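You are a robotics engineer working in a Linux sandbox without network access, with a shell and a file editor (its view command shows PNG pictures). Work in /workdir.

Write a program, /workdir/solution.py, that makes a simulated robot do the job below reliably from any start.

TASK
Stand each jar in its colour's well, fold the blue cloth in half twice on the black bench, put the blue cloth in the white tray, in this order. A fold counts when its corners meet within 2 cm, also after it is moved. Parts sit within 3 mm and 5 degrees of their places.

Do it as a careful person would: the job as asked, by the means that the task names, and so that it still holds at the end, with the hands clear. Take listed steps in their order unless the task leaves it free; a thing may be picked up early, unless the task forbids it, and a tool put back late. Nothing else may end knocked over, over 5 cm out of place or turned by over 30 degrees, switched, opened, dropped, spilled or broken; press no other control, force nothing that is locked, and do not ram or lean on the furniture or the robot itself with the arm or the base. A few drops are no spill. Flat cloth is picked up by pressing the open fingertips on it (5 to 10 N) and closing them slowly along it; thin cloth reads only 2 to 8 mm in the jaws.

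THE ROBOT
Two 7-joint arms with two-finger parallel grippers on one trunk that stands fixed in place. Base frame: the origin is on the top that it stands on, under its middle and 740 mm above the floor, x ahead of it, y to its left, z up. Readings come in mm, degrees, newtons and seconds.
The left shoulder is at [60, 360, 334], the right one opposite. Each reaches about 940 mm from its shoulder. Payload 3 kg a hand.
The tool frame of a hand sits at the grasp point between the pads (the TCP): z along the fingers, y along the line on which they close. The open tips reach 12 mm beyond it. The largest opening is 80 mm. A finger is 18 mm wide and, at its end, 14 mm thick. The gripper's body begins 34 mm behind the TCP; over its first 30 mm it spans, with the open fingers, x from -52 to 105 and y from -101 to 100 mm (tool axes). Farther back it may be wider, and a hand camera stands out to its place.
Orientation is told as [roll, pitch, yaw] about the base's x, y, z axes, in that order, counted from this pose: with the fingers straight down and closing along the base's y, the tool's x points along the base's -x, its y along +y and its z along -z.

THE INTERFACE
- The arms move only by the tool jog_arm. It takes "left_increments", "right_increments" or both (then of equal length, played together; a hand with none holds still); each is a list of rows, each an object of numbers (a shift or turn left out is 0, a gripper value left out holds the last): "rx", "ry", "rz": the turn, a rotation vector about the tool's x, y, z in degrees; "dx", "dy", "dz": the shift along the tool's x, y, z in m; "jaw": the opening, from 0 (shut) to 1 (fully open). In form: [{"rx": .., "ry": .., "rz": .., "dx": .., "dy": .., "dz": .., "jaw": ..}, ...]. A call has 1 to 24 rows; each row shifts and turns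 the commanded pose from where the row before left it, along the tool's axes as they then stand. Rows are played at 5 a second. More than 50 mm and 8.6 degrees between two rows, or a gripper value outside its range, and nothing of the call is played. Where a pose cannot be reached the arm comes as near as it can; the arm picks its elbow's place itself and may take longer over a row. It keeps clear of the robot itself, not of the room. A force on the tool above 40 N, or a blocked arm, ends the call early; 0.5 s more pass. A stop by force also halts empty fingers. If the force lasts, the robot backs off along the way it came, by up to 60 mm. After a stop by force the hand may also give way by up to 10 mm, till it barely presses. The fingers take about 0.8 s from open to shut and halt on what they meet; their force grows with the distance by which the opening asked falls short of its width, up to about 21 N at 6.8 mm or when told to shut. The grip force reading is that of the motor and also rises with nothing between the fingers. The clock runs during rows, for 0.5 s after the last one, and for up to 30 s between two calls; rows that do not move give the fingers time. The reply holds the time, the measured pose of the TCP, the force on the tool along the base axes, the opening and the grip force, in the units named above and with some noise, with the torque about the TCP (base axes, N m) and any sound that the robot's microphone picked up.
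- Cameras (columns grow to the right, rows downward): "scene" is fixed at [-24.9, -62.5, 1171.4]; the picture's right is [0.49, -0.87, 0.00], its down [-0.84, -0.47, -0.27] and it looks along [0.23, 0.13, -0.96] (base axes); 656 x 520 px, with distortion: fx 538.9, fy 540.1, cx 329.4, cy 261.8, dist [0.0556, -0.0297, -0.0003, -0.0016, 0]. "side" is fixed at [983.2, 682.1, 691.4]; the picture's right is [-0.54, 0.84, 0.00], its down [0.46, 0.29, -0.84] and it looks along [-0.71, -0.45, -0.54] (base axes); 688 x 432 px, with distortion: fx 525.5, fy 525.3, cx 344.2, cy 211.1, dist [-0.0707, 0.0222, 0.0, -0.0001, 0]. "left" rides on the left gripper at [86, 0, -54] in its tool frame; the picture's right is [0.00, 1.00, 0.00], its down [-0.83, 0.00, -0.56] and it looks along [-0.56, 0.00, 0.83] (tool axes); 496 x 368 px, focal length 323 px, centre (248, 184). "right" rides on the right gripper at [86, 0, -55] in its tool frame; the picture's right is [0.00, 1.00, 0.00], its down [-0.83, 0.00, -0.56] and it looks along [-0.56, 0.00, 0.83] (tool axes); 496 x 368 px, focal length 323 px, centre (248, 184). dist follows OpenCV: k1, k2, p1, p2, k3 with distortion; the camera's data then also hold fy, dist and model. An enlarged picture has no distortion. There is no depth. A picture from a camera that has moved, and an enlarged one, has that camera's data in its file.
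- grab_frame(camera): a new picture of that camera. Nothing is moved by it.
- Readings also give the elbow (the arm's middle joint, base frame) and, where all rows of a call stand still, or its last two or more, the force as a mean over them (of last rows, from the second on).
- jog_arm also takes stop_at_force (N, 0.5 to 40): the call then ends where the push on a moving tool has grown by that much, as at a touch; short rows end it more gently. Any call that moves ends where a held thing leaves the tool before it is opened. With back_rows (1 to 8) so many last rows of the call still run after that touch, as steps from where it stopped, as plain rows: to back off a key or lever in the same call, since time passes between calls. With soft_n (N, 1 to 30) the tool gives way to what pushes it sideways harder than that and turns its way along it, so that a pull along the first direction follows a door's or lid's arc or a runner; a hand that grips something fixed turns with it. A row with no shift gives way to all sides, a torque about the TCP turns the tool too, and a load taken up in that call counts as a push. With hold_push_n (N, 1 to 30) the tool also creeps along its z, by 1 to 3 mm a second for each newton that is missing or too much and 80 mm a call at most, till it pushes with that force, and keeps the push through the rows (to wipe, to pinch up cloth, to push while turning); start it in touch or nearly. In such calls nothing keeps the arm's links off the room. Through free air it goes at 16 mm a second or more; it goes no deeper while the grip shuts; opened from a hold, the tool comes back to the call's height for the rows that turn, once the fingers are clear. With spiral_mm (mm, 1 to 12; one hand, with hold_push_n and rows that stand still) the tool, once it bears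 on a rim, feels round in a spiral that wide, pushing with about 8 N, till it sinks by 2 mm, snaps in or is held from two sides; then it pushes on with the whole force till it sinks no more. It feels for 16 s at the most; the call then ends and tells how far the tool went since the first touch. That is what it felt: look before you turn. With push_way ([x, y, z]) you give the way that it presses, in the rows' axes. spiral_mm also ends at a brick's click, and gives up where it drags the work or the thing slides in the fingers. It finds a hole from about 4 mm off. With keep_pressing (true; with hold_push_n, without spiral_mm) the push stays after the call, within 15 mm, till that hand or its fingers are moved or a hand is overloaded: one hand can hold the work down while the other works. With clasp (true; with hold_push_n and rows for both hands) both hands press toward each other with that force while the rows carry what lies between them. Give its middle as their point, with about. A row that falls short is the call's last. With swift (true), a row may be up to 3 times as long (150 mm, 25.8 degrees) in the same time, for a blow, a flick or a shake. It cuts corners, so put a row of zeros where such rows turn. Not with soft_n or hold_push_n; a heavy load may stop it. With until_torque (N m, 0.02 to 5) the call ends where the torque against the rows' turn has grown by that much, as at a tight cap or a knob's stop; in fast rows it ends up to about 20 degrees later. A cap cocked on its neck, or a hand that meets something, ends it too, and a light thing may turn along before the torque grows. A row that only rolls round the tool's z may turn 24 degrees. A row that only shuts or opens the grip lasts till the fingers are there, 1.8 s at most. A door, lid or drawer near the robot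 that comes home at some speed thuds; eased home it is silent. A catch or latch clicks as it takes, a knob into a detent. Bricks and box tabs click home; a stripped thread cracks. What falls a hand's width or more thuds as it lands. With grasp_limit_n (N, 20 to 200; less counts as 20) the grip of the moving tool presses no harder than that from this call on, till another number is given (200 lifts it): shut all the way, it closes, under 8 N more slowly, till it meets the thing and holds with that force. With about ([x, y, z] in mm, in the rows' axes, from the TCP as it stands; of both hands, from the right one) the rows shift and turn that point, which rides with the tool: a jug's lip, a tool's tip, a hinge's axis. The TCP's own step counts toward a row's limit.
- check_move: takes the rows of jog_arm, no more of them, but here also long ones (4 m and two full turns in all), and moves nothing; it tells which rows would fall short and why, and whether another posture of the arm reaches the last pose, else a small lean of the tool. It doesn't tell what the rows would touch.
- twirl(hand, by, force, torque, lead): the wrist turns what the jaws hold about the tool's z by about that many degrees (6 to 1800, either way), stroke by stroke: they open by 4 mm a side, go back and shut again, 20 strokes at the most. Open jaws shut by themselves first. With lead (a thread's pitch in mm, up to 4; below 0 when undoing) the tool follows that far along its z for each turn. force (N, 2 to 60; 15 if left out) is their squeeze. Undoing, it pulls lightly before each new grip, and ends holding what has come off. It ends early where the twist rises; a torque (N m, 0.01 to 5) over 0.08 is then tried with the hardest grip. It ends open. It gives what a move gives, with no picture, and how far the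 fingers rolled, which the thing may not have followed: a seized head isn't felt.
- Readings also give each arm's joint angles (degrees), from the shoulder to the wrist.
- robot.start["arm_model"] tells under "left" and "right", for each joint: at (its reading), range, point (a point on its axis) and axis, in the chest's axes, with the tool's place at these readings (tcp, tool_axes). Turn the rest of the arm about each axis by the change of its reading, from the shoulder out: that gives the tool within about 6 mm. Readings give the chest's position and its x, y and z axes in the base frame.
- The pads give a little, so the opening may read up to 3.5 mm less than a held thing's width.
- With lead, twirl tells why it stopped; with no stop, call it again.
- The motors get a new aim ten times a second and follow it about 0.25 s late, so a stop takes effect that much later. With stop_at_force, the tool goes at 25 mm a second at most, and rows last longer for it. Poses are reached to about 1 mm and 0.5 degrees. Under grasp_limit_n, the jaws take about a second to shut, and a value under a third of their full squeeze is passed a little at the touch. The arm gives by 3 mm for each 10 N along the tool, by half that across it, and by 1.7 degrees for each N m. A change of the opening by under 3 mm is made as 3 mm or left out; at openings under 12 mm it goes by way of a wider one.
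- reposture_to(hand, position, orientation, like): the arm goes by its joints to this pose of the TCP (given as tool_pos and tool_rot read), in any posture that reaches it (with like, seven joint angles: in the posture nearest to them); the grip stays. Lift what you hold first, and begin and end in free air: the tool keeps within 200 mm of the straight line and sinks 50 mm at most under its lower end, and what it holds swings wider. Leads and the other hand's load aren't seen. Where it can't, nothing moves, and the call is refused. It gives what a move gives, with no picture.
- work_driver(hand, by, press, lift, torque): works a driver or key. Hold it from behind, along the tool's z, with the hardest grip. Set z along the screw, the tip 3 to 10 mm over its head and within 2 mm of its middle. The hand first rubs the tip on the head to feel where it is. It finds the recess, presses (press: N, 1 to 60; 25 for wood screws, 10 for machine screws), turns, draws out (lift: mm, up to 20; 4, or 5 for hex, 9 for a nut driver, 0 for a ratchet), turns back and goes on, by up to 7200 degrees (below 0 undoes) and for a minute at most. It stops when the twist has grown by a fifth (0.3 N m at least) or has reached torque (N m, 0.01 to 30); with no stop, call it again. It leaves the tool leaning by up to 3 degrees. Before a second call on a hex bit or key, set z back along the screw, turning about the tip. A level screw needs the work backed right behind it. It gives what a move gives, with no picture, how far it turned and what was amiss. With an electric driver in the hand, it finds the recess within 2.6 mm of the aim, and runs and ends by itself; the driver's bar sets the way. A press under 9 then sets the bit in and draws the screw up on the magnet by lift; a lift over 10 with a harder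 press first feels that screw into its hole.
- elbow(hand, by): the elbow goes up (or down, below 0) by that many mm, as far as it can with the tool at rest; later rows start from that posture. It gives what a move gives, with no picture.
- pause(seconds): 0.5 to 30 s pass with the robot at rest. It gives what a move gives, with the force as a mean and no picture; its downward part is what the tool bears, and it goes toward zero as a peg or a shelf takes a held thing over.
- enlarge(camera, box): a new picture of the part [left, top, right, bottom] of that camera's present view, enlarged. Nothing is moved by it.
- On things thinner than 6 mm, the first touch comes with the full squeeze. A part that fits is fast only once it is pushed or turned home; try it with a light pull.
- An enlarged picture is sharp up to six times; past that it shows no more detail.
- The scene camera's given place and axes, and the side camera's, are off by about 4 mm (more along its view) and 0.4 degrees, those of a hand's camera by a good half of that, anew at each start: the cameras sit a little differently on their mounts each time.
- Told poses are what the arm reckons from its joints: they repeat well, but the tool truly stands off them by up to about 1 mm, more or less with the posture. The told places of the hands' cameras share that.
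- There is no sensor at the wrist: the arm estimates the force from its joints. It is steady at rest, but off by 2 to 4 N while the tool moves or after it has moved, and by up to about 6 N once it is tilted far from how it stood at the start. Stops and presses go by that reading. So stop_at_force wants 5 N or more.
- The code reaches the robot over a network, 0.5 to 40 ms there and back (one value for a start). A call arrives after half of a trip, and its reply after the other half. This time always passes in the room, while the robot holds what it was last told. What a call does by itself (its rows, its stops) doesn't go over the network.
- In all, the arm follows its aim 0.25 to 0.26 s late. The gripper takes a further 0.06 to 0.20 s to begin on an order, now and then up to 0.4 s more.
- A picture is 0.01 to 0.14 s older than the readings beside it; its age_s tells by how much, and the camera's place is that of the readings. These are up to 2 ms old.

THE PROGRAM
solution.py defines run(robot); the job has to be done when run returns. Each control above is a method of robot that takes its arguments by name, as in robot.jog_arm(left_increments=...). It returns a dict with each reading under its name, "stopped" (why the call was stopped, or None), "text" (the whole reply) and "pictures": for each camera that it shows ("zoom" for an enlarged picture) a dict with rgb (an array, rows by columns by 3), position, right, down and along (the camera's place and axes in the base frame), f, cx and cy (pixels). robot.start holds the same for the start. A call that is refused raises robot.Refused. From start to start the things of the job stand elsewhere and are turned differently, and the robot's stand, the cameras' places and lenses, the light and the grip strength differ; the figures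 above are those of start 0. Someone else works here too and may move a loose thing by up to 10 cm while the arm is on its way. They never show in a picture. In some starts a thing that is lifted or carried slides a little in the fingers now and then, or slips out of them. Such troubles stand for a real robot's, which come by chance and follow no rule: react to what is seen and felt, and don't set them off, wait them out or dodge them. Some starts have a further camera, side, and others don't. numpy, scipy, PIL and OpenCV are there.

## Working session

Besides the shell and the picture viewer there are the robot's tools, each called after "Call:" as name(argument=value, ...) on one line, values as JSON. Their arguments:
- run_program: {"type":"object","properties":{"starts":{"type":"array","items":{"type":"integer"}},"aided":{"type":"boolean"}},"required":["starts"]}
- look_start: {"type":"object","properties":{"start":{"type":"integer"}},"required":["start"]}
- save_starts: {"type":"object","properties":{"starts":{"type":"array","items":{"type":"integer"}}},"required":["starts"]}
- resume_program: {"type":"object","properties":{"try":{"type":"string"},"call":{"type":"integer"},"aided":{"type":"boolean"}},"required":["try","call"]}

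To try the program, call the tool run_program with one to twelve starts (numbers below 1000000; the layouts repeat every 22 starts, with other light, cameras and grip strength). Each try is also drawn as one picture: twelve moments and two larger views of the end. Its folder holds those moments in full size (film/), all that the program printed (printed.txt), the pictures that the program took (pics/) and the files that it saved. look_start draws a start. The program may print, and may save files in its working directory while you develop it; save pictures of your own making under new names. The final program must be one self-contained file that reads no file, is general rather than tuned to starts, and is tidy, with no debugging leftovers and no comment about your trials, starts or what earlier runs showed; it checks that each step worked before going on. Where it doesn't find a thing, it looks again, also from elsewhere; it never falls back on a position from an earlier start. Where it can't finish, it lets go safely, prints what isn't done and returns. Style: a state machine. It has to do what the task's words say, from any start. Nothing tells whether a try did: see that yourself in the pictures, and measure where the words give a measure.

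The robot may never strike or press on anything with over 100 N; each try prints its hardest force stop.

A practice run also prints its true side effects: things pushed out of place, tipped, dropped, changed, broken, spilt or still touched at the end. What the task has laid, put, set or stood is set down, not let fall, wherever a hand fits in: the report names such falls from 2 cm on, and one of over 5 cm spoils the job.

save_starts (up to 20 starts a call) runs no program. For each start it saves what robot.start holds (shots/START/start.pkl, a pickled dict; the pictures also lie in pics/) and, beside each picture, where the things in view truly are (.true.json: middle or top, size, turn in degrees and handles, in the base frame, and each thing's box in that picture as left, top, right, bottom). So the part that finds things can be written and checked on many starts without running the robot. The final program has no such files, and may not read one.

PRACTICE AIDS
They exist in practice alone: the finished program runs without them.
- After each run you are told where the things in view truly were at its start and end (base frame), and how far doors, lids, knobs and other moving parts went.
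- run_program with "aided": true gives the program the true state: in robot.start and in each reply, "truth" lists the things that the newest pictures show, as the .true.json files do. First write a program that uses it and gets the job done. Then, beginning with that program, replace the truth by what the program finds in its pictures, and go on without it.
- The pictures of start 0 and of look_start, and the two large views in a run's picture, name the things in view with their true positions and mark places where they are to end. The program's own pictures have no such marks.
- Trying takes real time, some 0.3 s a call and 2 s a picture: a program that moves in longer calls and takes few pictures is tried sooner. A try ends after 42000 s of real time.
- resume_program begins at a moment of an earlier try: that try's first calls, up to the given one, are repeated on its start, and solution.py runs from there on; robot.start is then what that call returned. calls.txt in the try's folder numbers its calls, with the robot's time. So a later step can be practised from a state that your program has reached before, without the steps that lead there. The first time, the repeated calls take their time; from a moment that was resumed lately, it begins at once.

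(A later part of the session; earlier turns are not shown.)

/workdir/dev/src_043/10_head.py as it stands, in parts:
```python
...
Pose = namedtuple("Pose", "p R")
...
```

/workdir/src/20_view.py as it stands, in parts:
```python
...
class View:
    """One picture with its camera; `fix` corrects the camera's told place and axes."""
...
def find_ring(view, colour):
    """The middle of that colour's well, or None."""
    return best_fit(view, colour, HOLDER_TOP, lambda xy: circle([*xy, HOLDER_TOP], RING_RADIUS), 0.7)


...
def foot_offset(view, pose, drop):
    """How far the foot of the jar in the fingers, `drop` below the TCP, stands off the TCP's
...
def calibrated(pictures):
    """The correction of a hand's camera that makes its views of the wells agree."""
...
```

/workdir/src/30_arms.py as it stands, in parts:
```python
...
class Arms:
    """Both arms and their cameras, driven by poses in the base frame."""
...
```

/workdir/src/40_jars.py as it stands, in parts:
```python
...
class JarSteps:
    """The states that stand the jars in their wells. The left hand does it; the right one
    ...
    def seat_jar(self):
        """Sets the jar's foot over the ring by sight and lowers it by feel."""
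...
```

```bash
cd /workdir; cat src/40_jars.py; cat dev/mock.py; cat dev/build.py
```

```text
# ---------------------------------------------------------------- the jars

PARKED = {hand: at((490, 600 * SIDE[hand]), 400, attitude()) for hand in HANDS}
SURVEYS = [{"left": at((x, left), z, attitude(0, CAMERA_LEAN)),
            "right": at((x, right), z, attitude(0, CAMERA_LEAN))}
           for x, left, right, z in ((440, 420, -110, 360), (510, 200, -260, 300),
                                     (380, 540, 60, 400), (400, 260, -200, 440))]
CALIBRATION_VIEWS = {  # yaw, pitch and distance
    "left": ((-10, 34, 450), (-30, 10, 180), (-130, 15, 180), (-140, 15, 380), (-80, 30, 260), (-100, 0, 220)),
    "right": ((10, 34, 450), (10, 25, 190), (-60, 25, 200), (-60, 34, 380), (50, 20, 260), (0, 10, 240))}

NUDGES = [radius * towards(angle) for radius, step in ((0.0, 180), (1.8, 60), (3.6, 45))
          for angle in range(160, 520, step)]   # where a jar's foot feels for its well


class JarSteps:
    """The states that stand the jars in their wells. The left hand does it; the right one
    only brings a jar nearer that the left cannot reach."""

    def __init__(self, arms):
        self.arms = arms
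        self.wells, self.jars = {}, {}
        self.put, self.seated = set(), set()
        self.heap = None
        self.colour = self.hand = None
        self.surveys = 0
        self.tries = dict.fromkeys(JAR_COLOURS, 0)
        self.yaws = {colour: [] for colour in JAR_COLOURS}   # from which a jar was not seen

    def note_wells(self, view):
        for colour in set(JAR_COLOURS) - self.seated:
            ring = find_ring(view, colour)
            if ring is not None:
                self.wells[colour] = ring

    def note_jars(self, view):
        """Notes of each jar in view whether it is in its well, or else where it stands."""
        for colour in JAR_COLOURS:
            well = find_seated_jar(view, colour)
            if well is not None and colour in self.put:
                self.wells[colour] = well
                self.seated.add(colour)
                self.jars.pop(colour, None)
            elif (lid := find_lid(view, colour)) is not None:
                self.seated.discard(colour)
                self.jars[colour] = lid
            elif colour not in self.seated and (lying := find_lying_jar(view, colour)):
                self.jars.setdefault(colour, lying[0])

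    def obstacles(self):
        """Rows of x, y and radius for all that stands about, but for the jar in work."""
        discs = [(*xy, LID_RADIUS) for colour, xy in self.jars.items() if colour != self.colour]
        discs += [(*xy, 48.0) for xy in self.wells.values()]
        if self.heap is not None:
            discs += [(*xy, 0.0) for xy in self.heap[::4]]
        return np.array(discs)

    def room(self, start, end):
        discs = self.obstacles()
        return (gap_to_line(discs[:, :2], start, end) - discs[:, 2]).min()

    def survey(self):
        """Looks over the bench with both hands' cameras, from another place each time."""
        arms = self.arms
        poses = SURVEYS[self.surveys % len(SURVEYS)]
        self.surveys += 1
        arms.rise(TRAVEL_Z + 50, *HANDS)
        arms.move({hand: [poses[hand]] for hand in HANDS}, opening=60)
        for hand in HANDS:
            arms.untwist(hand)
        views = [arms.look(hand) for hand in ("right", "left")]
        for view in views:
            self.note_wells(view)
        for view in views:
            self.note_jars(view)
        self.heap = max((o for o in map(find_cloth, views) if o is not None), key=area, default=None)
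        DEV.log("survey", list(self.wells), list(self.jars), self.seated)  # DEV
        if len(self.wells) < len(JAR_COLOURS):
            return self.survey
        return self.calibrate

    def calibrate(self):
        """Views the wells from several sides to learn how each hand's camera truly sits."""
        arms = self.arms
        middle = np.append(np.mean(list(self.wells.values()), 0), HOLDER_TOP)
        for hand in [hand for hand in ("right", "left") if hand not in arms.fix]:
            self.park(OTHER[hand])
            pictures = []
            for yaw, pitch, distance in CALIBRATION_VIEWS[hand]:
                pose = eased(hand, looking_at(middle, distance, yaw, pitch))
                if arms.can_reach({hand: [pose]}) and not arms.play({hand: [pose]}):
                    pictures.append(arms.look(hand).picture)
                if len(pictures) > 3 and (fix := calibrated(pictures)) is not None:
                    arms.fix[hand] = fix
                    DEV.log("fix", hand, fix, len(pictures))  # DEV
                    for picture in pictures:
                        self.note_wells(View(picture, fix))
                    break
        return self.choose_jar if "left" in arms.fix else self.survey

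    def park(self, hand):
        if norm(self.arms.aim[hand].p - PARKED[hand].p) > 20:
            self.arms.rise(TRAVEL_Z + 50, hand)
            self.arms.go(hand, PARKED[hand])
            self.arms.untwist(hand)

    def choose_jar(self):
        """Of the jars that were tried least, takes next the one with the most room about it."""
        if len(self.seated) == len(JAR_COLOURS):
            return self.check_jars
        if not self.jars:
            return self.survey

        def merit(colour):
            self.colour = colour
            return -self.tries[colour], self.room(self.jars[colour], self.jars[colour])

        self.colour = max(self.jars, key=merit)
        self.tries[self.colour] += 1
        return self.approach_jar

    def grasp_attitudes(self, hand, xy):
        """Ways to turn the hand over a jar: those with room for the fingers come first, unless
        the jar was not seen from there. A lean is the last resort; it keeps the wrist off the
        other arm's shoulder."""
        def merit(yaw):
            reach = 37 * towards(yaw + 90)
            room = min(self.room(xy + reach, xy + reach), self.room(xy - reach, xy - reach))
            return min(room, 30) - 0.05 * abs(yaw + 100 * SIDE[hand]) - 12 * self.yaws[self.colour].count(yaw)

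        yaws = sorted((SIDE[hand] * yaw for yaw in range(-180, 1, 15)), key=merit, reverse=True)
        return [attitude(yaw, pitch) for pitch in (0, -14) for yaw in yaws]

    def come_over(self, xy, z, attitudes):
        """Brings over that place the first hand that can go down to z there in one of
        attitudes(hand); tells whether there is one."""
        arms = self.arms
        for hand in HANDS:
            now = arms.aim[hand]
            for R in attitudes(hand):
                self.park(OTHER[hand])
                way = [at(now.p, max(now.p[2], TRAVEL_Z), now.R), at(xy, TRAVEL_Z, R), at(xy, 85, R)]
                if arms.can_reach({hand: way + [at(xy, z, R)]}):
                    self.hand = hand
                    arms.go(hand, *way, opening=60)
                    return True
        return False

    def approach_jar(self):
        xy = self.jars[self.colour]
        if not self.come_over(xy, JAR_GRIP_Z, lambda hand: self.grasp_attitudes(hand, xy)):
            del self.jars[self.colour]
            raise Trouble("no hand reaches the %s jar" % self.colour)
        return self.grasp_jar

    def grasp_jar(self):
        """Looks before the fingers go down and again before they shut."""
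        arms, hand, colour = self.arms, self.hand, self.colour
        R, expected = arms.aim[hand].R, self.jars.pop(colour)
        xy = find_lid(arms.look(hand), colour, expected)
        if xy is None:
            self.yaws[colour].append(round(yaw_of(hand, R)))
            self.stand_back(expected)
            return self.grasp_lying_jar
        self.jars[colour] = xy
        if norm(xy - expected) > 15:
            return self.approach_jar
        arms.go(hand, at(xy, 62, R))
        arms.feel(hand, at(xy, JAR_GRIP_Z, R), 8)
        between_fingers = find_lid(arms.look(hand), colour, xy)
        DEV.log("grasp", colour, xy, between_fingers)  # DEV
        if arms.pose(hand).p[2] > JAR_GRIP_Z + 4 or (between_fingers is not None and norm(between_fingers - xy) > 6):
            arms.go(hand, at(xy, 85, R))
            return self.grasp_jar
        arms.grip(0, hand)
        if not self.holds_jar():
            raise Trouble("the %s jar is not in the fingers" % colour)
        del self.jars[colour]
        return self.carry_jar if hand == "left" and R[2, 2] < -0.99 else self.bring_jar_nearer

    def stand_back(self, xy):
        """Takes the hand up for a wider view of that place, as steep as the arm can give."""
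        arms, hand = self.arms, self.hand
        yaws = (yaw_of(hand, arms.aim[hand].R), -60 * SIDE[hand], 0)
        poses = (eased(hand, looking_at([*xy, LID_RADIUS], 260, yaw, pitch)) for pitch in (25, 10, 0) for yaw in yaws)
        arms.go(hand, next((pose for pose in poses if arms.can_reach({hand: [pose]})), arms.aim[hand]))

    def grasp_lying_jar(self):
        """Takes a jar that lies on its side by the lid. Where there is room the hand leans over
        the lid's top, so that it can turn the jar upright."""
        arms, colour = self.arms, self.colour
        view = arms.look(self.hand)
        lying = find_lying_jar(view, colour)
        if lying is None or find_lid(view, colour) is not None:
            self.note_jars(view)
            return self.survey
        lid, axis = lying
        xy = lid - 4 * towards(axis)

        def easy(hand, *yaws):
            return [yaw for yaw in yaws if abs(wrapped(yaw + 80 * SIDE[hand])) <= 91]

        leaning = (self.room(lid + 50 * towards(axis), lid + 110 * towards(axis)) > 25 and self.come_over(
            xy, LYING_GRIP_Z, lambda hand: [attitude(yaw, -24) for yaw in easy(hand, axis + 180) if hand == "left"]))
        if not (leaning or self.come_over(xy, LYING_GRIP_Z, lambda hand: map(attitude, easy(hand, axis, axis + 180)))):
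            raise Trouble("no hand reaches the %s jar" % colour)
        hand, R = self.hand, arms.aim[self.hand].R
        seen = find_lying_lid(arms.look(hand), colour, axis)
        DEV.log("lying", lid, axis, seen, leaning, hand)  # DEV
        if seen is None or norm(seen - lid) > 12:
            return self.survey
        xy = seen - 3 * towards(axis)
        arms.go(hand, at(xy, 52, R), opening=54)
        arms.feel(hand, at(xy, LYING_GRIP_Z, R), 8)
        arms.grip(0, hand)
        if not self.holds_jar():
            raise Trouble("the %s jar is not in the fingers" % colour)
        spot = max((np.array([450.0, y]) for y in range(-70, 251, 20)),
                   key=lambda spot: min(self.room(spot - [110, 0], spot), 60) - 0.02 * norm(spot - xy))
        if leaning:
            self.set_jar_down(spot, attitude(0, 62), JAR_GRIP_Z - 3)
        else:
            self.set_jar_down(spot, turned(R, 175 - axis), LYING_GRIP_Z)
        return self.approach_jar

    def holds_jar(self):
        return abs(self.arms.opening(self.hand) - 2 * LID_RADIUS) < 4.5

    def carrying_way(self, goal, R, z=JAR_GRIP_Z):
        """The way to a place with the jar in hand: round what stands about and just off the
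        bench, or over it where there is no such way."""
        now = self.arms.aim[self.hand]
        start = now.p[:2]

        def clear(via):
            return min(self.room(start + min(norm(via - start), 20) * unit(via - start), via),
                       self.room(via, goal)) > 42

        vias = [np.array([x, y], float) for x in range(290, 491, 25) for y in range(-350, 201, 25)]
        vias = [(start + goal) / 2] + sorted(vias, key=lambda via: norm(via - start) + norm(goal - via))
        via = next(filter(clear, vias), None)
        if via is None or now.p[2] > z + 25:
            return [at(start, z + 55, now.R), at(goal, z + 55, R)]
        halfway = between(self.hand, now, at(goal, z, R), 2)[0]
        return [at(start, z + 10, now.R), at(via, z + 10, halfway.R), at(goal, z + 10, R)]

    def set_jar_down(self, spot, R, z):
        """Sets the jar in hand down there by feel, and backs off along the fingers."""
        arms, hand = self.arms, self.hand
        arms.go(hand, *self.carrying_way(spot, R, max(z, JAR_GRIP_Z)), at(spot, z + 10, R), step=35.0)
        arms.feel(hand, at(spot, z - 0.5, R), 6, step=2.0)
        arms.grip(60, hand)
        arms.go(hand, shifted(arms.aim[hand], -45 * R[:, 2]))
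        arms.rise(TRAVEL_Z, hand)
        self.jars[self.colour] = spot

    def bring_jar_nearer(self):
        """Stands the jar in hand on the nearest free spot that the left hand can come to."""
        now = self.arms.aim[self.hand]
        spots = [np.array([x, y], float) for x in range(290, 451, 20) for y in range(-150, 151, 20)]
        spot = max(spots, key=lambda xy: min(self.room(xy, xy + 60 * now.R[:2, 0]), 70) - 0.02 * norm(xy - now.p[:2]))
        self.set_jar_down(spot, now.R, JAR_GRIP_Z)
        return self.approach_jar

    def carry_jar(self):
        arms, well = self.arms, self.wells[self.colour]
        before = well + [95, 0]
        over = HOLDER_TOP + JAR_GRIP_Z + 13
        for yaw in (-120, -105, -135, -90, -70):
            R = attitude(yaw)
            way = self.carrying_way(before, R)
            height = max(over, way[-1].p[2])
            way += [at(before, height, R), at(well, height, R), at(well, over, R)]
            if arms.can_reach({"left": way + [at(well, WELL_FLOOR + JAR_GRIP_Z, R)]}):
                arms.go("left", *way, step=35.0)
                return self.seat_jar
        raise Trouble("the %s well is out of reach" % self.colour)

    def seat_jar(self):
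        """Sets the jar's foot over the ring by sight and lowers it by feel."""
        arms, colour = self.arms, self.colour
        R, drop = arms.aim["left"].R, JAR_GRIP_Z
        for nudge in NUDGES:
            if not self.holds_jar():
                raise Trouble("the %s jar has slipped out" % colour)
            view, expected = arms.look("left"), self.wells[colour]
            self.note_wells(view)
            offset = foot_offset(view, arms.pose("left"), drop)
            DEV.log("seat", colour, expected, self.wells[colour], offset)  # DEV
            if norm(self.wells[colour] - expected) > 10:
                arms.rise(JAR_GRIP_Z + 62, "left")
                return self.carry_jar
            xy = self.wells[colour] + nudge - (0 if offset is None else offset)
            arms.go("left", at(xy, HOLDER_TOP + drop + 5, R))
            if not arms.feel("left", at(xy, HOLDER_TOP + drop - 6, R), 6, step=2.0):
                arms.feel("left", at(xy, WELL_FLOOR + drop, R), 7, step=2.5)
            z = arms.pose("left").p[2]
            if z < WELL_FLOOR + drop + 7 and self.holds_jar():
                return self.release_jar
            drop = max(JAR_GRIP_Z, z - HOLDER_TOP)
            arms.rise(HOLDER_TOP + drop + 13, "left")
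        raise Trouble("the %s jar does not go in" % colour)

    def release_jar(self):
        arms = self.arms
        arms.grip(46, "left")
        self.put.add(self.colour)
        arms.rise(TRAVEL_Z, "left")
        view = arms.look("left")
        self.note_wells(view)
        self.note_jars(view)
        DEV.log("released", self.colour, self.seated, self.jars, {k: (t["centre"], t["tilt"]) for k, t in DEV.truth.items() if "jar" in k})  # DEV
        return self.choose_jar

    def check_jars(self):
        """Looks down on the holder once more, to see all four jars in their wells."""
        arms = self.arms
        middle = np.append(np.mean(list(self.wells.values()), 0), HOLDER_TOP)
        arms.go("left", looking_at(middle, 260, -50, 25))
        self.seated.clear()
        view = arms.look("left")
        self.note_wells(view)
        self.note_jars(view)
        DEV.log("check", self.wells, self.seated, self.jars)  # DEV
        return None if len(self.seated) == len(JAR_COLOURS) else self.survey

    def give_up(self):
        self.recover()
        for hand in HANDS:
            self.park(hand)

    def recover(self):
        """Puts down a jar that is still held, and looks afresh."""
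        if self.hand and self.holds_jar():
            self.bring_jar_nearer()
        elif self.hand:
            self.arms.grip(50, self.hand)
        return self.survey


# dry run of states against a robot that follows every row; pictures are stand-ins
import sys,os,pickle; sys.path.insert(0,'/workdir'); sys.path.insert(0,'/workdir/dev'); os.makedirs('/tmp/mk',exist_ok=True); os.chdir('/tmp/mk')
import numpy as np, solution as S
from scipy.spatial.transform import Rotation as Ro
class Robot:
    class Refused(Exception): pass
    def __init__(s):
        s.start=pickle.load(open('/workdir/shots/0/start.pkl','rb')); s.r={k:v for k,v in s.start.items() if k.startswith(('left_','right_','clock'))}; s.r.update(text='',stopped=None)
    def jog_arm(s,**k):
        for h in S.HANDS:
            ro,pi,ya=s.r[h+'_tool_rot']; R=S.attitude(ya,pi,ro); p=np.array(s.r[h+'_tool_pos'],float)
            for w in k.get(h+'_increments',[]):
                d=np.array([w.get(a,0) for a in ('dx','dy','dz')])*1000; t=[w.get(a,0) for a in ('rx','ry','rz')]
                assert np.linalg.norm(d)<=50 and np.linalg.norm(t)<=8.6,(d,t)
                p=p+R@d; R=R@Ro.from_rotvec(t,degrees=True).as_matrix()
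                if 'jaw' in w: s.r[h+'_opening']=max(4.5,80*w['jaw'])
            s.r[h+'_tool_pos']=p.tolist(); s.r[h+'_tool_rot']=Ro.from_matrix(R@np.diag([-1,1,-1.])).as_euler('xyz',degrees=True).tolist()
        s.r['clock']+=0.5+0.2*len(k.get('left_increments') or k['right_increments']); return dict(s.r)
    def grab_frame(s,camera): return dict(s.r,pictures=s.start['pictures'])
    def pause(s,**k): return dict(s.r)
    elbow=pause
    def check_move(s,**k): return dict(text='')
def rect(x0,x1,y0,y1):
    c=np.array([[x1,y0],[x1,y1],[x0,y1],[x0,y0],[x1,y0]],float); return S.Shape(np.vstack([np.linspace(a,b,150,endpoint=False) for a,b in zip(c,c[1:])]))
if __name__=='__main__':
    A=S.Arms(Robot()); C=S.ClothSteps(A); C.edge=529.5
    S.find_lower_corner=lambda v,near,o,z: near+2
    shapes=[rect(340,496,-126,186),rect(205,517,27,183),rect(340,496,27,183),rect(340,496,27,183),rect(340,496,27,183)]
    def vc(d): C.shape=shapes.pop(0)
    C.view_cloth=vc; C.shape=rect(210,520,-140,172); st=C.take_front_edge
    S.shape_in=lambda v: rect(300,480,-50,100); S.find_tray=lambda v,a: S.Tray(np.array([300.,520]),20.)
    while st and st.__name__!='check_tray':
        S.DEV.log('STATE',st.__name__); st=st()
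import sys,glob,re
final='final' in sys.argv
extra=[a for a in sys.argv[1:] if a.endswith('.py')]
txt=''.join(open(f).read() for f in sorted(glob.glob('/workdir/src/*.py')))
if final:
    txt=''.join(l for l in txt.splitlines(True) if not l.rstrip().endswith('# DEV'))
else:
    txt=txt.replace('HANDS = (','import sys; sys.path.insert(0,"/workdir/dev")\nfrom devlog import DEV\nHANDS = (',1)
    for e in extra: txt+='\n\n'+open(e).read()
open('/workdir/solution.py','w').write(txt.rstrip()+'\n')
compile(txt,'solution.py','exec')
```

```bash
cd /workdir; ls runs | tail -30; cat runs/045_start45/printed.txt | head -30; head -c 1500 runs/045_start44/printed.txt; grep -c . runs/045_start44/calls.txt; sed -n 1,5p runs/045_start44/calls.txt | cut -c1-300
```

```text
039_start0
040_start2
041_start2
042_start2
043_start12
043_start13
043_start14
043_start15
043_start16
043_start17
043_start18
043_start3
043_start4
043_start5
043_start6
043_start8
044_start16
045_start44
045_start45
045_start46
045_start51
045_start53
045_start54
045_start55
045_start57
045_start60
045_start63
045_start64
045_start65
046_start55
Setback in seat_jar: the red jar does not go in
Setback in fold: the lower half does not lie flat
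Setback in take_front_edge: a move ended early: stopped in row 2 (right hand): the force on the tool passed its limit at 40 N (the readings are from after the stop); the commanded pose is now the measured one
Setback in take_front_edge: a move ended early: stopped in row 3 (right hand): the force on the tool passed its limit at 40 N (the readings are from after the stop); the commanded pose is now the measured one
Setback in take_front_edge: a move ended early: stopped in row 2 (right hand): the force on the tool passed its limit at 40 N (the readings are from after the stop); the commanded pose is now the measured one
369
1 1.6 s jog_arm
2 1.6 s grab_frame
3 1.7 s grab_frame
4 4.0 s jog_arm
5 4.1 s check_move
```

```bash
cd /workdir; cat dev/q.py; ls runs/045_start45/pics | grep png | sed -n 14,50p | tr '\n' ' '; sed -n 60,160p runs/045_start45/calls.txt | awk '{printf "%s:%s:%s ", $1,$2,substr($4,1,3)}'
```

```text
import sys,cv2,numpy as np,glob
tiles=[]
for a in sys.argv[1:]:
    run,k=a.split(':'); f=glob.glob(f'/workdir/runs/{run}/pics/{int(k):03d}_*.png')[0]
    im=cv2.resize(cv2.imread(f),(496,368)); cv2.putText(im,a,(5,15),0,0.5,(0,0,255)); tiles.append(im)
while len(tiles)%3: tiles.append(tiles[0]*0)
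cv2.imwrite('/workdir/view/m.png',np.vstack([np.hstack(tiles[i:i+3]) for i in range(0,len(tiles),3)]))
033_left.png 036_left.png 040_left.png 044_left.png 051_left.png 055_left.png 058_left.png 063_left.png 070_left.png 074_left.png 077_left.png 082_left.png 086_left.png 091_left.png 095_left.png 100_left.png 104_left.png 109_left.png 113_left.png 118_left.png 122_left.png 127_left.png 131_left.png 136_left.png 140_left.png 145_left.png 149_left.png 162_right.png 163_left.png 168_left.png 172_left.png 176_left.png 183_left.png 186_left.png 189_left.png 194_left.png 198_left.png 60:54.8:jog 61:54.9:gra 62:55.1:che 63:57.6:jog 64:57.6:gra 65:58.3:jog 66:59.9:jog 67:59.9:gra 68:61.5:jog 69:61.5:che 70:64.5:jog 71:64.5:gra 72:65.2:jog 73:67.1:jog 74:67.8:jog 75:67.9:gra 76:68.7:jog 77:70.4:jog 78:71.2:jog 79:71.2:gra 80:72.0:jog 81:73.9:jog 82:74.6:jog 83:74.6:gra 84:75.4:jog 85:77.3:jog 86:78.0:jog 87:78.1:gra 88:78.9:jog 89:80.5:jog 90:81.2:jog 91:81.3:gra 92:82.1:jog 93:83.9:jog 94:84.6:jog 95:84.6:gra 96:85.4:jog 97:87.3:jog 98:88.0:jog 99:88.1:gra 100:88.8:jog 101:90.9:jog 102:91.6:jog 103:91.6:gra 104:92.4:jog 105:94.0:jog 106:94.7:jog 107:94.7:gra 108:95.5:jog 109:97.1:jog 110:97.8:jog 111:97.8:gra 112:98.7:jog 113:100.2:jog 114:100.9:jog 115:100.9:gra 116:101.7:jog 117:103.2:jog 118:103.9:jog 119:103.9:gra 120:104.7:jog 121:106.3:jog 122:107.0:jog 123:107.1:gra 124:107.9:jog 125:109.5:jog 126:110.2:jog 127:110.2:gra 128:111.0:jog 129:112.7:jog 130:113.4:jog 131:113.5:gra 132:114.2:jog 133:115.9:jog 134:116.6:jog 135:118.6:jog 136:120.3:jog 137:121.4:jog 138:122.2:jog 139:122.9:jog 140:123.8:jog 141:128.1:jog 142:128.1:gra 143:128.1:gra 144:131.2:jog 145:131.2:che 146:136.7:jog 147:136.7:gra 148:137.6:jog 149:139.1:jog 150:139.1:gra 151:140.2:jog 152:140.3:che 153:143.4:jog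 154:143.4:gra 155:144.2:jog 156:145.9:jog 157:147.4:jog 158:148.5:jog 159:149.6:jog 160:149.6:gra 
```

```bash
cd /workdir; python3 dev/q.py 045_start45:63 045_start45:70 045_start45:74 045_start45:77 045_start45:82 045_start45:86 045_start45:118 045_start45:149 045_start45:168
```

```text
(no output)
```

View /workdir/view/m.png

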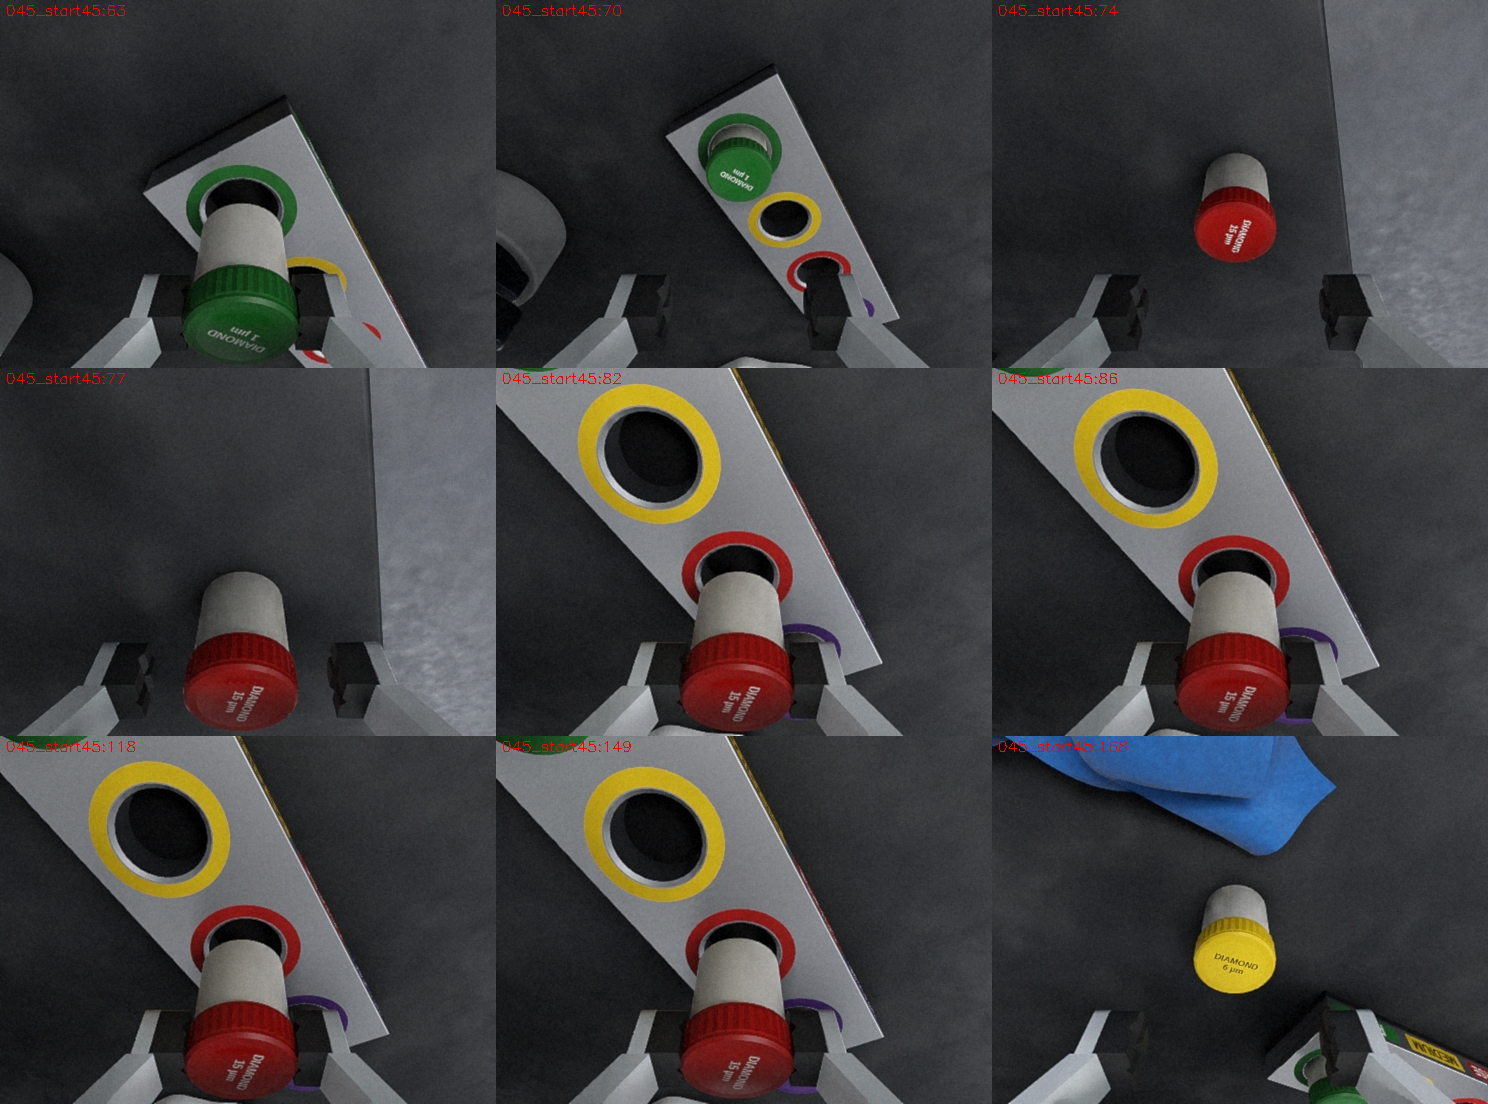

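```bash
cd /workdir; cat runs/045_start45/pics/082_left.json; echo; ls runs/045_start45; sed -n 1,200p src/20_view.py
```

```text
{"position": [238.7, -77.3, 131.0], "right": [0.8685, -0.4956, -0.0039], "down": [-0.4072, -0.7182, 0.5643], "along": [-0.2824, -0.4885, -0.8256], "f": 322.6, "cx": 248.0, "cy": 184.0, "age_s": 0.029}
calls.txt
film
film.png
pics
printed.txt
solution.py
# ---------------------------------------------------------------- pictures

class View:
    """One picture with its camera; `fix` corrects the camera's told place and axes."""

    def __init__(self, picture, fix=np.zeros(6)):
        self.picture = picture
        self.rgb = picture["rgb"]
        self.size = np.array(self.rgb.shape[1::-1])
        self.focal = np.array([picture["f"], picture.get("fy", picture["f"])])
        self.middle = np.array([picture["cx"], picture["cy"]]) - 0.5
        self.dist = np.asarray(picture.get("dist", np.zeros(5)), float)
        axes = np.column_stack([picture["right"], picture["down"], picture["along"]])
        self.place = np.asarray(picture["position"], float) + axes @ fix[:3]
        self.axes = axes @ Rotation.from_rotvec(fix[3:], degrees=True).as_matrix()
        self._hsv = None

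    def project(self, points):
        local = (np.atleast_2d(points) - self.place) @ self.axes
        flat = local[:, :2] / np.maximum(local[:, 2:], 1e-3)
        if self.dist.any():
            rays = np.column_stack([flat, np.ones(len(flat))])
            flat = cv2.projectPoints(rays, np.zeros(3), np.zeros(3), np.eye(3), self.dist)[0][:, 0]
        return self.middle + self.focal * flat

    def rays(self, pixels):
        flat = (np.atleast_2d(pixels).astype(float) - self.middle) / self.focal
        if self.dist.any():
            flat = cv2.undistortPoints(flat[:, None], np.eye(3), self.dist)[:, 0]
        return np.column_stack([flat, np.ones(len(flat))]) @ self.axes.T

    def on_level(self, pixels, z):
        """Where the rays through these pixels meet the level plane at height z."""
        rays = self.rays(pixels)
        return self.place + rays * ((z - self.place[2]) / np.minimum(rays[:, 2], -1e-3))[:, None]

    def shows(self, pixels, margin=1.0):
        return np.all((pixels >= margin) & (pixels <= self.size - 1 - margin), axis=-1)

    @property
    def hsv(self):
        """Hue, saturation and value after the colour cast is taken out."""
        if self._hsv is None:
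            rgb = cv2.GaussianBlur(self.rgb.astype(np.float32), (0, 0), 0.6)
            pixels = rgb[::3, ::3].reshape(-1, 3)
            high, low = pixels.max(1), pixels.min(1)
            grey = pixels[(high - low < 0.35 * high) & (high > 30) & (high < 235)]
            cast = np.median(grey / grey.mean(1, keepdims=True), 0) if len(grey) > 50 else 1.0
            self._hsv = cv2.cvtColor((rgb / cast / 255).astype(np.float32), cv2.COLOR_RGB2HSV)
        return self._hsv

    def mask(self, colour):
        hue, saturation, value = np.moveaxis(self.hsv, 2, 0)
        near = np.abs(wrapped(hue - HUES[colour])) < 22
        if colour == "blue":
            return near & (saturation > 0.3) & (saturation * value > 0.05)
        return near & (saturation > 0.22) & (saturation * value > 0.09)

    def outlines(self, colour, least=12):
        mask = cv2.morphologyEx(self.mask(colour).astype(np.uint8), cv2.MORPH_CLOSE, np.ones((3, 3)))
        found, _ = cv2.findContours(mask, cv2.RETR_EXTERNAL, cv2.CHAIN_APPROX_NONE)
        return [c[:, 0].astype(float) for c in found if len(c) >= least]

    def value_at(self, points):
        pixels = self.project(points)
        pixels = np.rint(pixels[self.shows(pixels)]).astype(int)
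        return self.hsv[pixels[:, 1], pixels[:, 0]]

    def brightness_map(self, xs, ys, z):
        """The brightness on a level grid, rows by x; NaN where it is out of view or blue."""
        grid = np.array(np.meshgrid(xs, ys, [z], indexing="ij")).reshape(3, -1).T
        pixels = np.float32(self.project(grid)).reshape(len(xs), len(ys), 2)
        brightness = np.where(self.mask("blue"), np.float32("nan"), self.hsv[..., 2])
        return cv2.remap(brightness, pixels, None, cv2.INTER_LINEAR, borderValue=math.nan)


FAN = np.array([towards(a) for a in range(0, 360, 10)])


def fit_outline(view, outline, model, guess, extra=lambda q: ()):
    """Fits a convex shape, model(parameters) -> points, to an outline by its extent in all
    directions; extra(parameters) gives further errors to keep small. Returns the parameters
    and the misfit in mm that most directions stay within."""
    reach = outline @ FAN.T
    free = view.shows(outline[reach.argmax(0)])
    if free.sum() < len(FAN) / 2:
        return np.asarray(guess, float), math.inf
    seen = reach.max(0)[free]
    scale = norm(model(guess).mean(0) - view.place) / view.focal[0]

    def misfit(q):
        bleed = 0.6 + 1.4 * math.tanh(q[-1])  # of the colour past the true edge, in pixels
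        gaps = (view.project(model(q[:-1])) @ FAN[free].T).max(0) + bleed - seen
        return np.concatenate([gaps * scale, extra(q[:-1]), [0.3 * q[-1]]])

    fit = least_squares(misfit, [*guess, 0.0], loss="cauchy", f_scale=0.5 + 0.5 * scale, max_nfev=30)
    return fit.x[:-1], float(np.percentile(np.abs(fit.fun[:len(seen)]), 75)) / max(1.0, scale)


def trimmed(outline, size):
    """The outline without its thin parts, such as a label that adjoins a lid in the picture."""
    mask = cv2.fillPoly(np.zeros(size[::-1], np.uint8), [np.int32(outline)], 1)
    depth = cv2.distanceTransform(mask, cv2.DIST_L2, 5)
    radius = 0.7 * depth.max()
    body = cv2.distanceTransform(np.uint8(depth <= radius), cv2.DIST_L2, 5) <= radius + 1
    found, _ = cv2.findContours(mask * body, cv2.RETR_EXTERNAL, cv2.CHAIN_APPROX_NONE)
    return max(found, key=len)[:, 0].astype(float)


def best_fit(view, colour, height, model, tolerance, trim=False):
    """The place of the patch of that colour that fits model(xy) best, or None."""
    best, outlines = None, view.outlines(colour)
    for outline in [trimmed(outline, view.size) for outline in outlines] if trim else outlines:
        xy, misfit = fit_outline(view, outline, model, view.on_level(outline, height).mean(0)[:2])
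        if misfit < tolerance:
            best, tolerance = xy, misfit
    return best


def lid_points(top, axis=UP):
    return np.vstack([circle(top, LID_RADIUS - 0.6, axis), circle(top - axis, LID_RADIUS, axis),
                      circle(top - LID_HEIGHT * axis, LID_RADIUS, axis)])


def find_ring(view, colour):
    """The middle of that colour's well, or None."""
    return best_fit(view, colour, HOLDER_TOP, lambda xy: circle([*xy, HOLDER_TOP], RING_RADIUS), 0.7)


def find_lid(view, colour, near=None):
    """The axis of that colour's jar if it stands upright on the bench, or None. Near a place
    where it is expected, it is also told from things of its colour behind it."""
    def lid(xy):
        return lid_points(np.array([*xy, JAR_HEIGHT]))

    xy = best_fit(view, colour, JAR_HEIGHT, lid, 1.2)
    if xy is not None or near is None:
        return xy
    xy = best_fit(view, colour, JAR_HEIGHT, lid, 1.2, trim=True)
    return xy if xy is not None and norm(xy - near) < 15 else None


def find_lying_jar(view, colour):
    """The middle of that colour's lid and the heading from the jar's foot to it, or None: a jar
    on its side shows as a band of colour with a white body to one side."""
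    body, flanks = (np.array([(back, way * aside) for back in range(10, 35, 4) for aside in asides
                              for way in (1, -1)]) for asides in ((3, 8, 13), (20, 24)))
    best, least = None, 0.55
    for outline in view.outlines(colour):
        centre, sides, _ = cv2.minAreaRect(np.float32(view.on_level(outline, LID_RADIUS)[:, :2]))
        if not 28 < max(sides) < 48:
            continue

        def whiteness(marks, angle):
            xy = centre - marks @ np.array([towards(angle), towards(angle + 90)])
            _, saturation, value = view.value_at(np.insert(xy, 2, LID_RADIUS, axis=1)).T
            return np.sum((saturation < 0.25) & (value > 0.6 * np.percentile(view.hsv[::4, ::4, 2], 99.8))) / len(xy)

        angles = np.arange(0.0, 360.0, 4.0)
        scores = np.array([whiteness(body, a) - 0.7 * whiteness(flanks, a) for a in angles])
        if scores.max() > least:
            least = scores.max()
            best = np.array(centre), heading(sum(map(towards, angles[scores > least - 0.1])))
    return best


def find_lying_lid(view, colour, axis):
    """The middle of that colour's lid if its jar lies with that heading from foot to lid."""
    along = np.append(towards(axis), 0.0)
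    return best_fit(view, colour, LID_RADIUS,
                    lambda xy: lid_points([*xy, LID_RADIUS] + LID_HEIGHT / 2 * along, along), 4.0)


def find_seated_jar(view, colour):
    """The middle of that colour's well if that colour's lid stands over it, else None."""
    def lid(xy):
        return lid_points(np.array([*xy, WELL_FLOOR + JAR_HEIGHT]))

    xy = best_fit(view, colour, HOLDER_TOP,
                  lambda xy: np.vstack([lid(xy), circle([*xy, HOLDER_TOP], RING_RADIUS)]), 1.2)
    if xy is None:
        return None
    hole = view.value_at(np.vstack([circle([*xy, HOLDER_TOP], r) for r in (6, 12)]))[:, 2]
    ring = view.value_at(circle([*xy, HOLDER_TOP], RING_RADIUS - 2.5))[:, 2]
    return xy if len(hole) and np.percentile(hole, 25) > 0.5 * np.median(ring) else None


def foot_offset(view, pose, drop):
    """How far the foot of the jar in the fingers, `drop` below the TCP, stands off the TCP's
    plumb line. It is told by the white body's end against the dark; None if none is seen."""
    near = unit(np.append((view.place - pose.p)[:2], 0.0))
    spans = np.arange(FOOT_RADIUS - 16, FOOT_RADIUS + 12, 0.1)
    edges = []
    for aside in (-3.0, 0.0, 3.0):
        line = pose.p - drop * UP + aside * np.cross(UP, near) + spans[:, None] * near
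        _, saturation, value = view.value_at(line).T
        white = value * (1 - saturation)
        dark = np.flatnonzero(white < 0.55 * np.median(white[:30]))
        if len(white) == len(spans) and len(dark) and dark[0] > 30:
            edges.append(spans[dark[0]] - math.sqrt(FOOT_RADIUS ** 2 - aside ** 2))
```

Call:
save_starts(starts=[45])

```text
shots/45: start.pkl, pics/000_scene.true.json, pics/000_right.true.json, pics/000_left.true.json, pics/000_side.true.json
```

```bash
cd /workdir; sed -n 200,260p src/20_view.py; ls runs/045_start45/pics | grep png | sed -n 1,16p | tr '\n' ' '
```

```text
            edges.append(spans[dark[0]] - math.sqrt(FOOT_RADIUS ** 2 - aside ** 2))
    return float(np.median(edges)) * near[:2] if len(edges) > 1 else None


def calibrated(pictures):
    """The correction of a hand's camera that makes its views of the wells agree."""
    sightings = []
    for picture in pictures:
        view = View(picture)
        for colour in JAR_COLOURS:
            xy = find_ring(view, colour)
            if xy is not None and view.shows(view.project(circle([*xy, HOLDER_TOP], RING_RADIUS))).all():
                sightings.append((colour, picture, xy, view.project([*xy, HOLDER_TOP])))
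    colours = sorted({s[0] for s in sightings})
    if len(sightings) < len(colours) + 4:
        return None

    def misfit(q):
        wells = dict(zip(colours, q[6:].reshape(-1, 2)))
        gaps = [View(picture, q[:6]).on_level(pixel, HOLDER_TOP)[0, :2] - wells[colour]
                for colour, picture, _, pixel in sightings]
        return np.concatenate([np.ravel(gaps) / 0.3, q[:3] / (2.0, 2.0, 3.5), q[3:6] / 0.35])

    guess = [np.mean([s[2] for s in sightings if s[0] == c], 0) for c in colours]
    fit = least_squares(misfit, np.concatenate([np.zeros(6), *guess]))
    return fit.x[:6] if np.abs(fit.fun).max() < 6 else None


def find_cloth(view, z=CLOTH_THICKNESS):
    """The outline of the largest blue thing, carried onto that level, or None."""
    outlines = [view.on_level(o, z)[:, :2] for o in view.outlines("blue", 60)]
    outlines = [o for o in outlines if np.abs(o.mean(0) - WORK_MIDDLE).max() < 600]
    return max(outlines, key=area, default=None)


def find_bench_edge(view):
    """The x of the bench's front edge, seen from above it as a step in brightness, or None."""
    xs = view.place[0] + np.arange(20.0, 220.0, 0.5)
    seen = view.brightness_map(xs, view.place[1] + np.arange(-300.0, 300.0, 4.0), 0.0)
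    steps = np.log((seen[8:] + 0.02) / (seen[:-8] + 0.02))
    rows = np.isfinite(steps).sum(1) > 20
    profile = np.zeros(len(steps))
    profile[rows] = np.abs(np.nanmedian(steps[rows], 1))
    peak = (np.abs(np.arange(len(profile)) - profile.argmax()) < 12) & (profile > 0.5 * profile.max())
    return float(np.average(xs[4:-4][peak], weights=profile[peak])) if profile.max() > 0.12 else None


Tray = namedtuple("Tray", "middle turn")


def find_tray(view, about):
    """The white square near that place whose rim stands out from the bench all round, or None."""
    marks = np.arange(-420.0, 421.0, 4.0)
    seen = view.brightness_map(about[0] + marks, about[1] + marks, TRAY_RIM)
    known = np.isfinite(seen)
    if known.sum() < 2000:
        return None
    dark, bright = np.percentile(seen[known], (8, 95))
    white = np.float32(np.where(known, np.sign(seen - (0.55 * dark + 0.45 * bright)), 0))
    x, y = np.meshgrid(*[np.arange(-200.0, 201.0, 4.0)] * 2, indexing="ij")
    best, least = None, 0.5
000_left.png 000_right.png 000_scene.png 000_side.png 002_right.png 003_left.png 008_right.png 011_right.png 014_right.png 018_right.png 023_left.png 026_left.png 029_left.png 033_left.png 036_left.png 040_left.png 
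```

```bash
cd /workdir; cat > /tmp/t45.py <<'E'
import sys,json,glob,cv2,numpy as np
sys.path.insert(0,'/workdir/dev'); import final_045 as S
def pic(k):
    f=glob.glob(f'/workdir/runs/045_start45/pics/{k:03d}_left.png')[0]
    p=json.load(open(f[:-3]+'json')); p['rgb']=cv2.imread(f)[...,::-1].copy(); return p
t=json.load(open('/workdir/shots/45/pics/000_scene.true.json'))
for x in (t if isinstance(t,list) else t.values()):
    print(str(x)[:330])
fix=S.calibrated([pic(k) for k in (23,26,29,33)]); print('fix',fix)
for k in (33,44,63,82,86,91,95,100,118,149,183,186,194,198):
    p=pic(k); v=S.View(p,fix)
    ax=np.column_stack([p['right'],p['down'],p['along']])
    Rc=np.column_stack([[0,1,0],[-.829,0,-.559],[-.559,0,.829]])
    R=ax@Rc.T; tcp=np.array(p['position'])-R@S.CAMERA_PLACE
    print(k,tcp.round(1),{c:(None if (r:=S.find_ring(v,c)) is None else r.round(1).tolist()) for c in S.JAR_COLOURS},S.foot_offset(v,S.Pose(tcp,R),38))
E
python3 /tmp/t45.py
```

```text
0.0
[{'name': 'rough paste jar', 'centre': [262.0, -353.0, 22.0], 'size': [34.0, 34.0, 44.0], 'yaw': -29.0, 'tilt': 0, 'foot_top_z': [0.0, 44.0], 'box': [272, 108, 285, 125]}, {'name': 'coarse paste jar', 'centre': [475.0, -121.0, 22.0], 'size': [34.0, 34.0, 44.0], 'yaw': -122.0, 'tilt': 0, 'foot_top_z': [0.0, 44.0], 'box': [225, 20
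fix [ 1.61443774 -1.41353037 -5.51028483  0.29891732  0.22490423 -0.00701065]
33 [240.3 -85.  311.2] {'green': [195.6, -30.2], 'yellow': [195.8, -90.1], 'red': [195.8, -149.9], 'purple': [195.9, -209.9]} [1.33013608 1.05864914]
44 [ 195.3 -210.5   76.3] {'green': None, 'yellow': None, 'red': [195.8, -150.5], 'purple': [196.1, -210.0]} [0.66774004 1.11540273]
63 [195.9 -31.6  77.1] {'green': [196.4, -29.8], 'yellow': None, 'red': None, 'purple': None} [1.5610709  2.57282217]
82 [ 195.7 -152.2   77.5] {'green': None, 'yellow': [195.6, -90.5], 'red': [195.9, -150.1], 'purple': None} [1.33391596 2.23174107]
86 [ 195.8 -151.1   76.2] {'green': None, 'yellow': [195.8, -90.6], 'red': [196.2, -150.2], 'purple': None} [1.53403799 2.58903142]
91 [ 195.4 -151.6   77.5] {'green': None, 'yellow': [195.5, -90.4], 'red': [195.9, -150.1], 'purple': None} [1.38710397 2.31645043]
95 [ 193.9 -149.8   76.2] {'green': None, 'yellow': [195.8, -90.3], 'red': [196.1, -150.0], 'purple': None} [1.28151443 2.14656022]
100 [ 193.9 -151.4   76.2] {'green': None, 'yellow': [195.8, -90.3], 'red': [196.2, -149.9], 'purple': None} [1.38723613 2.31637128]
118 [ 195.4 -148.8   77.2] {'green': None, 'yellow': [195.6, -90.4], 'red': [196.0, -150.0], 'purple': None} [1.33394615 2.23172303]
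149 [ 196.8 -147.7   76.4] {'green': None, 'yellow': [196.0, -90.3], 'red': [196.3, -149.7], 'purple': None} [1.74744543 2.92750631]
183 [196.4 -90.9 131.5] {'green': None, 'yellow': None, 'red': [195.9, -150.2], 'purple': None} [-1.38022501 -2.3096375 ]
186 [ 332.1 -149.8   86.8] {'green': None, 'yellow': None, 'red': None, 'purple': None} None
194 [ 196.1 -151.4   76.9] {'green': None, 'yellow': None, 'red': [196.3, -150.2], 'purple': None} [1.40149702 2.31873576]
198 [ 196.5 -151.5   77.2] {'green': None, 'yellow': None, 'red': [196.1, -149.8], 'purple': None} [1.40119242 2.31891984]
```

```bash
cd /workdir; cat dev/x8.py; cat dev/devlog.py; cat dev/s.sh dev/f.sh; cat dev/ed.py
```

```text
def run(robot):
    s = robot.start
    print({k: s[k] for k in s if k.endswith(("opening", "gripper_force", "tool_pos"))}, s["stopped"])
    print(s["text"][-600:])
    for cam in ("left", "right", "scene"): r = robot.grab_frame(camera=cam)
    for i in range(2):
        r = robot.pause(seconds=1.0); print({k: r[k] for k in r if k.endswith(("opening", "gripper_force"))})
    for i in range(2):
        r = robot.jog_arm(left_increments=[{"jaw": 0, "dx": 0.001}, {"dx": -0.001}], right_increments=[{"jaw": 0, "dx": 0.001}, {"dx": -0.001}]); print({k: r[k] for k in r if k.endswith(("opening", "gripper_force"))})
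    r = robot.jog_arm(left_increments=[{"jaw": 0}], right_increments=[{"jaw": 0}]); print({k: r[k] for k in r if k.endswith(("opening", "gripper_force"))})
import pickle, time, numpy as np
from scipy.spatial.transform import Rotation as _R
_M=pickle.load(open('/workdir/shots/0/start.pkl','rb'))['arm_model']
def skeleton(h,q):
    m=_M[h]; P=np.array(m['point']+[m['tcp']],float); Ax=np.array(m['axis'],float)
    for j in range(7):
        r=_R.from_rotvec(Ax[j]/np.linalg.norm(Ax[j])*(q[j]-m['at'][j]),degrees=True).as_matrix()
        P[j+1:]=(P[j+1:]-P[j])@r.T+P[j]; Ax[j+1:]=Ax[j+1:]@r.T
    P[:,2]+=334; d=(P[7]-P[6])/np.linalg.norm(P[7]-P[6])
    pts=[P[0]-[0,0,300],P[0],P[2],P[3],P[4],P[7]-207*d,P[7]-100*d]
    return np.vstack([np.linspace(a,b,12) for a,b in zip(pts,pts[1:])])
class _Dev:
    def __init__(s):
        s.f=open('log.txt','w',buffering=1); s.n=0; s.limit=600; s.t=time.time(); s.truth={}; s.pk=open('pics.pkl','wb')
    def log(s,*a):
        with np.printoptions(precision=1,suppress=True,linewidth=200): print(*a,file=s.f)
    def reply(s,arms,r):
        t=time.time(); L=arms.readings
        for h in ('left','right'):
            q=np.radians(L[h+'_joint angles']); x=60+316*np.sin(q[1])*np.cos(q[0])
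            if x<-120 or q[3]>np.radians(172): s.log('WARN posture',h,round(x),L[h+'_joint angles'],L[h+'_tool_pos'])
        a,b=(skeleton(h,L[h+'_joint angles']) for h in ('left','right')); D=np.linalg.norm(a[:,None]-b,axis=2)
        if D.min()<165: s.log('WARN arms',round(D.min()),np.array(np.unravel_index(D.argmin(),D.shape))/12)
        s.log('  t%.1f (%.0fs)'%(L['clock'],t-s.t),*[f"{h[0].upper()} {np.round(L[h+'_tool_pos']).astype(int).tolist()}{np.round(L[h+'_tool_rot']).astype(int).tolist()} F{np.round(L[h+'_wrist_force']).astype(int).tolist()} o{L[h+'_opening']} q{np.round(L[h+'_joint angles']).astype(int).tolist()}".replace(', ',',') for h in ('left','right')],r['stopped'] or '', *[f'{k}={r[k]}' for k in r if not k.startswith(('left_','right_','chest','clock','text','pictures','stopped','truth','left joints','right joints','stops so'))]); s.text=r['text']; s.t=t
    def picture(s,arms,cam,r):
        for t in r.get('truth',[]): s.truth[t['name']]=t
        pickle.dump(dict(cam=cam,pic=r['pictures'][cam],fix=arms.fix.get(cam,np.zeros(6)),truth=r.get('truth'),read={k:v for k,v in arms.readings.items() if k.startswith(('left_','right_','clock'))}),s.pk); s.pk.flush()
        c=[t for t in r.get('truth',[]) if 'cloth' in t['name']]
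        new=c and c[0]['own_corners']!=getattr(s,'oc',0); s.oc=c[0]['own_corners'] if c else 0
        s.log('  pic',s.n,cam,*([np.array(c[0]['own_corners']).astype(int).tolist(),c[0]['top_z'],c[0]['lies_open']] if new else [])); s.n+=1
    def snap(s,arms):
        cam='side' if 'side' in arms.robot.start['pictures'] else 'scene'
        s.picture(arms,cam,arms.robot.grab_frame(camera=cam))
DEV=_Dev()
#!/bin/bash
# short story of the cloth part of each run
for d in /workdir/runs/$1*; do echo "== $(basename $d)"; awk '/STATE inspect/{f=1} f' $d/log.txt | grep -E '^(STATE|TROUBLE|pinched|scooped|stretched|SHORT|WARN|inspect|trails|neighbour|folded|in tray|front|lower)|stopped in' | sed 's/ q\[[^]]*\]//g; s/np.float64(//g; s/np.True_/T/g; s/np.False_/F/g; s/\(\.[0-9]\)[0-9]*/\1/g; s/^  \(t[0-9.]*\).*stopped in row/\1 STOP/; s/STATE /\n>/; s/the force on the tool changed.*/touch/; s/the force on the tool//; s/(the readings.*//; s/; the commanded.*//; s/\(WARN posture [a-z]* [-0-9]*\).*/\1/' | grep -v 'hand): touch' | tr '\n' ' ' | sed 's/  >/\n>/g; s/  */ /g' | cut -c1-${2:-220}; echo; done
#!/bin/bash
# corner story from the first take_front_edge on
awk '/STATE take_front_edge/{f=1} f' /workdir/runs/$1/log.txt | grep -E '^(STATE|TROUBLE|scooped|folded|in tray|SHORT|WARN|untw|  pic [0-9]* [a-z]* \[)' | sed 's/array(//g; s/np.float64(//g; s/, /,/g; s/\(\.[0-9]\)[0-9]*/\1/g' | cut -c1-${2:-110}
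def edit(p,*pairs):
    p='/workdir/src/'+p; s=open(p).read()
    for old,new in pairs:
        if isinstance(old,tuple):
            a=s.index(old[0]); b=s.index(old[1],a) if old[1] else len(s); s=s[:a]+new+s[b:]
        else:
            assert old in s,old
            s=s.replace(old,new,1)
    open(p,'w').write(s)
```

```bash
cd /workdir; cat > dev/x9.py <<'E'
def run(robot):
    arms = Arms(robot)
    arms.fix["left"] = np.array([1.61443774, -1.41353037, -5.51028483, 0.29891732, 0.22490423, -0.00701065])
    jars = JarSteps(arms)
    jars.colour, jars.hand = "red", "left"
    jars.wells = {"red": np.array([195.8, -150.3])}
    DEV.log(robot.start["left_wrist_force"], robot.start["left_gripper_force"], robot.start["left_tool_pos"], robot.start["left_joint angles"])
    global NUDGES
    NUDGES = NUDGES[:3]
    try:
        jars.seat_jar()
    except Trouble as t:
        DEV.log(t)
    DEV.log(DEV.text)
E
python3 dev/build.py dev/x9.py
```

```text
(no output)
```

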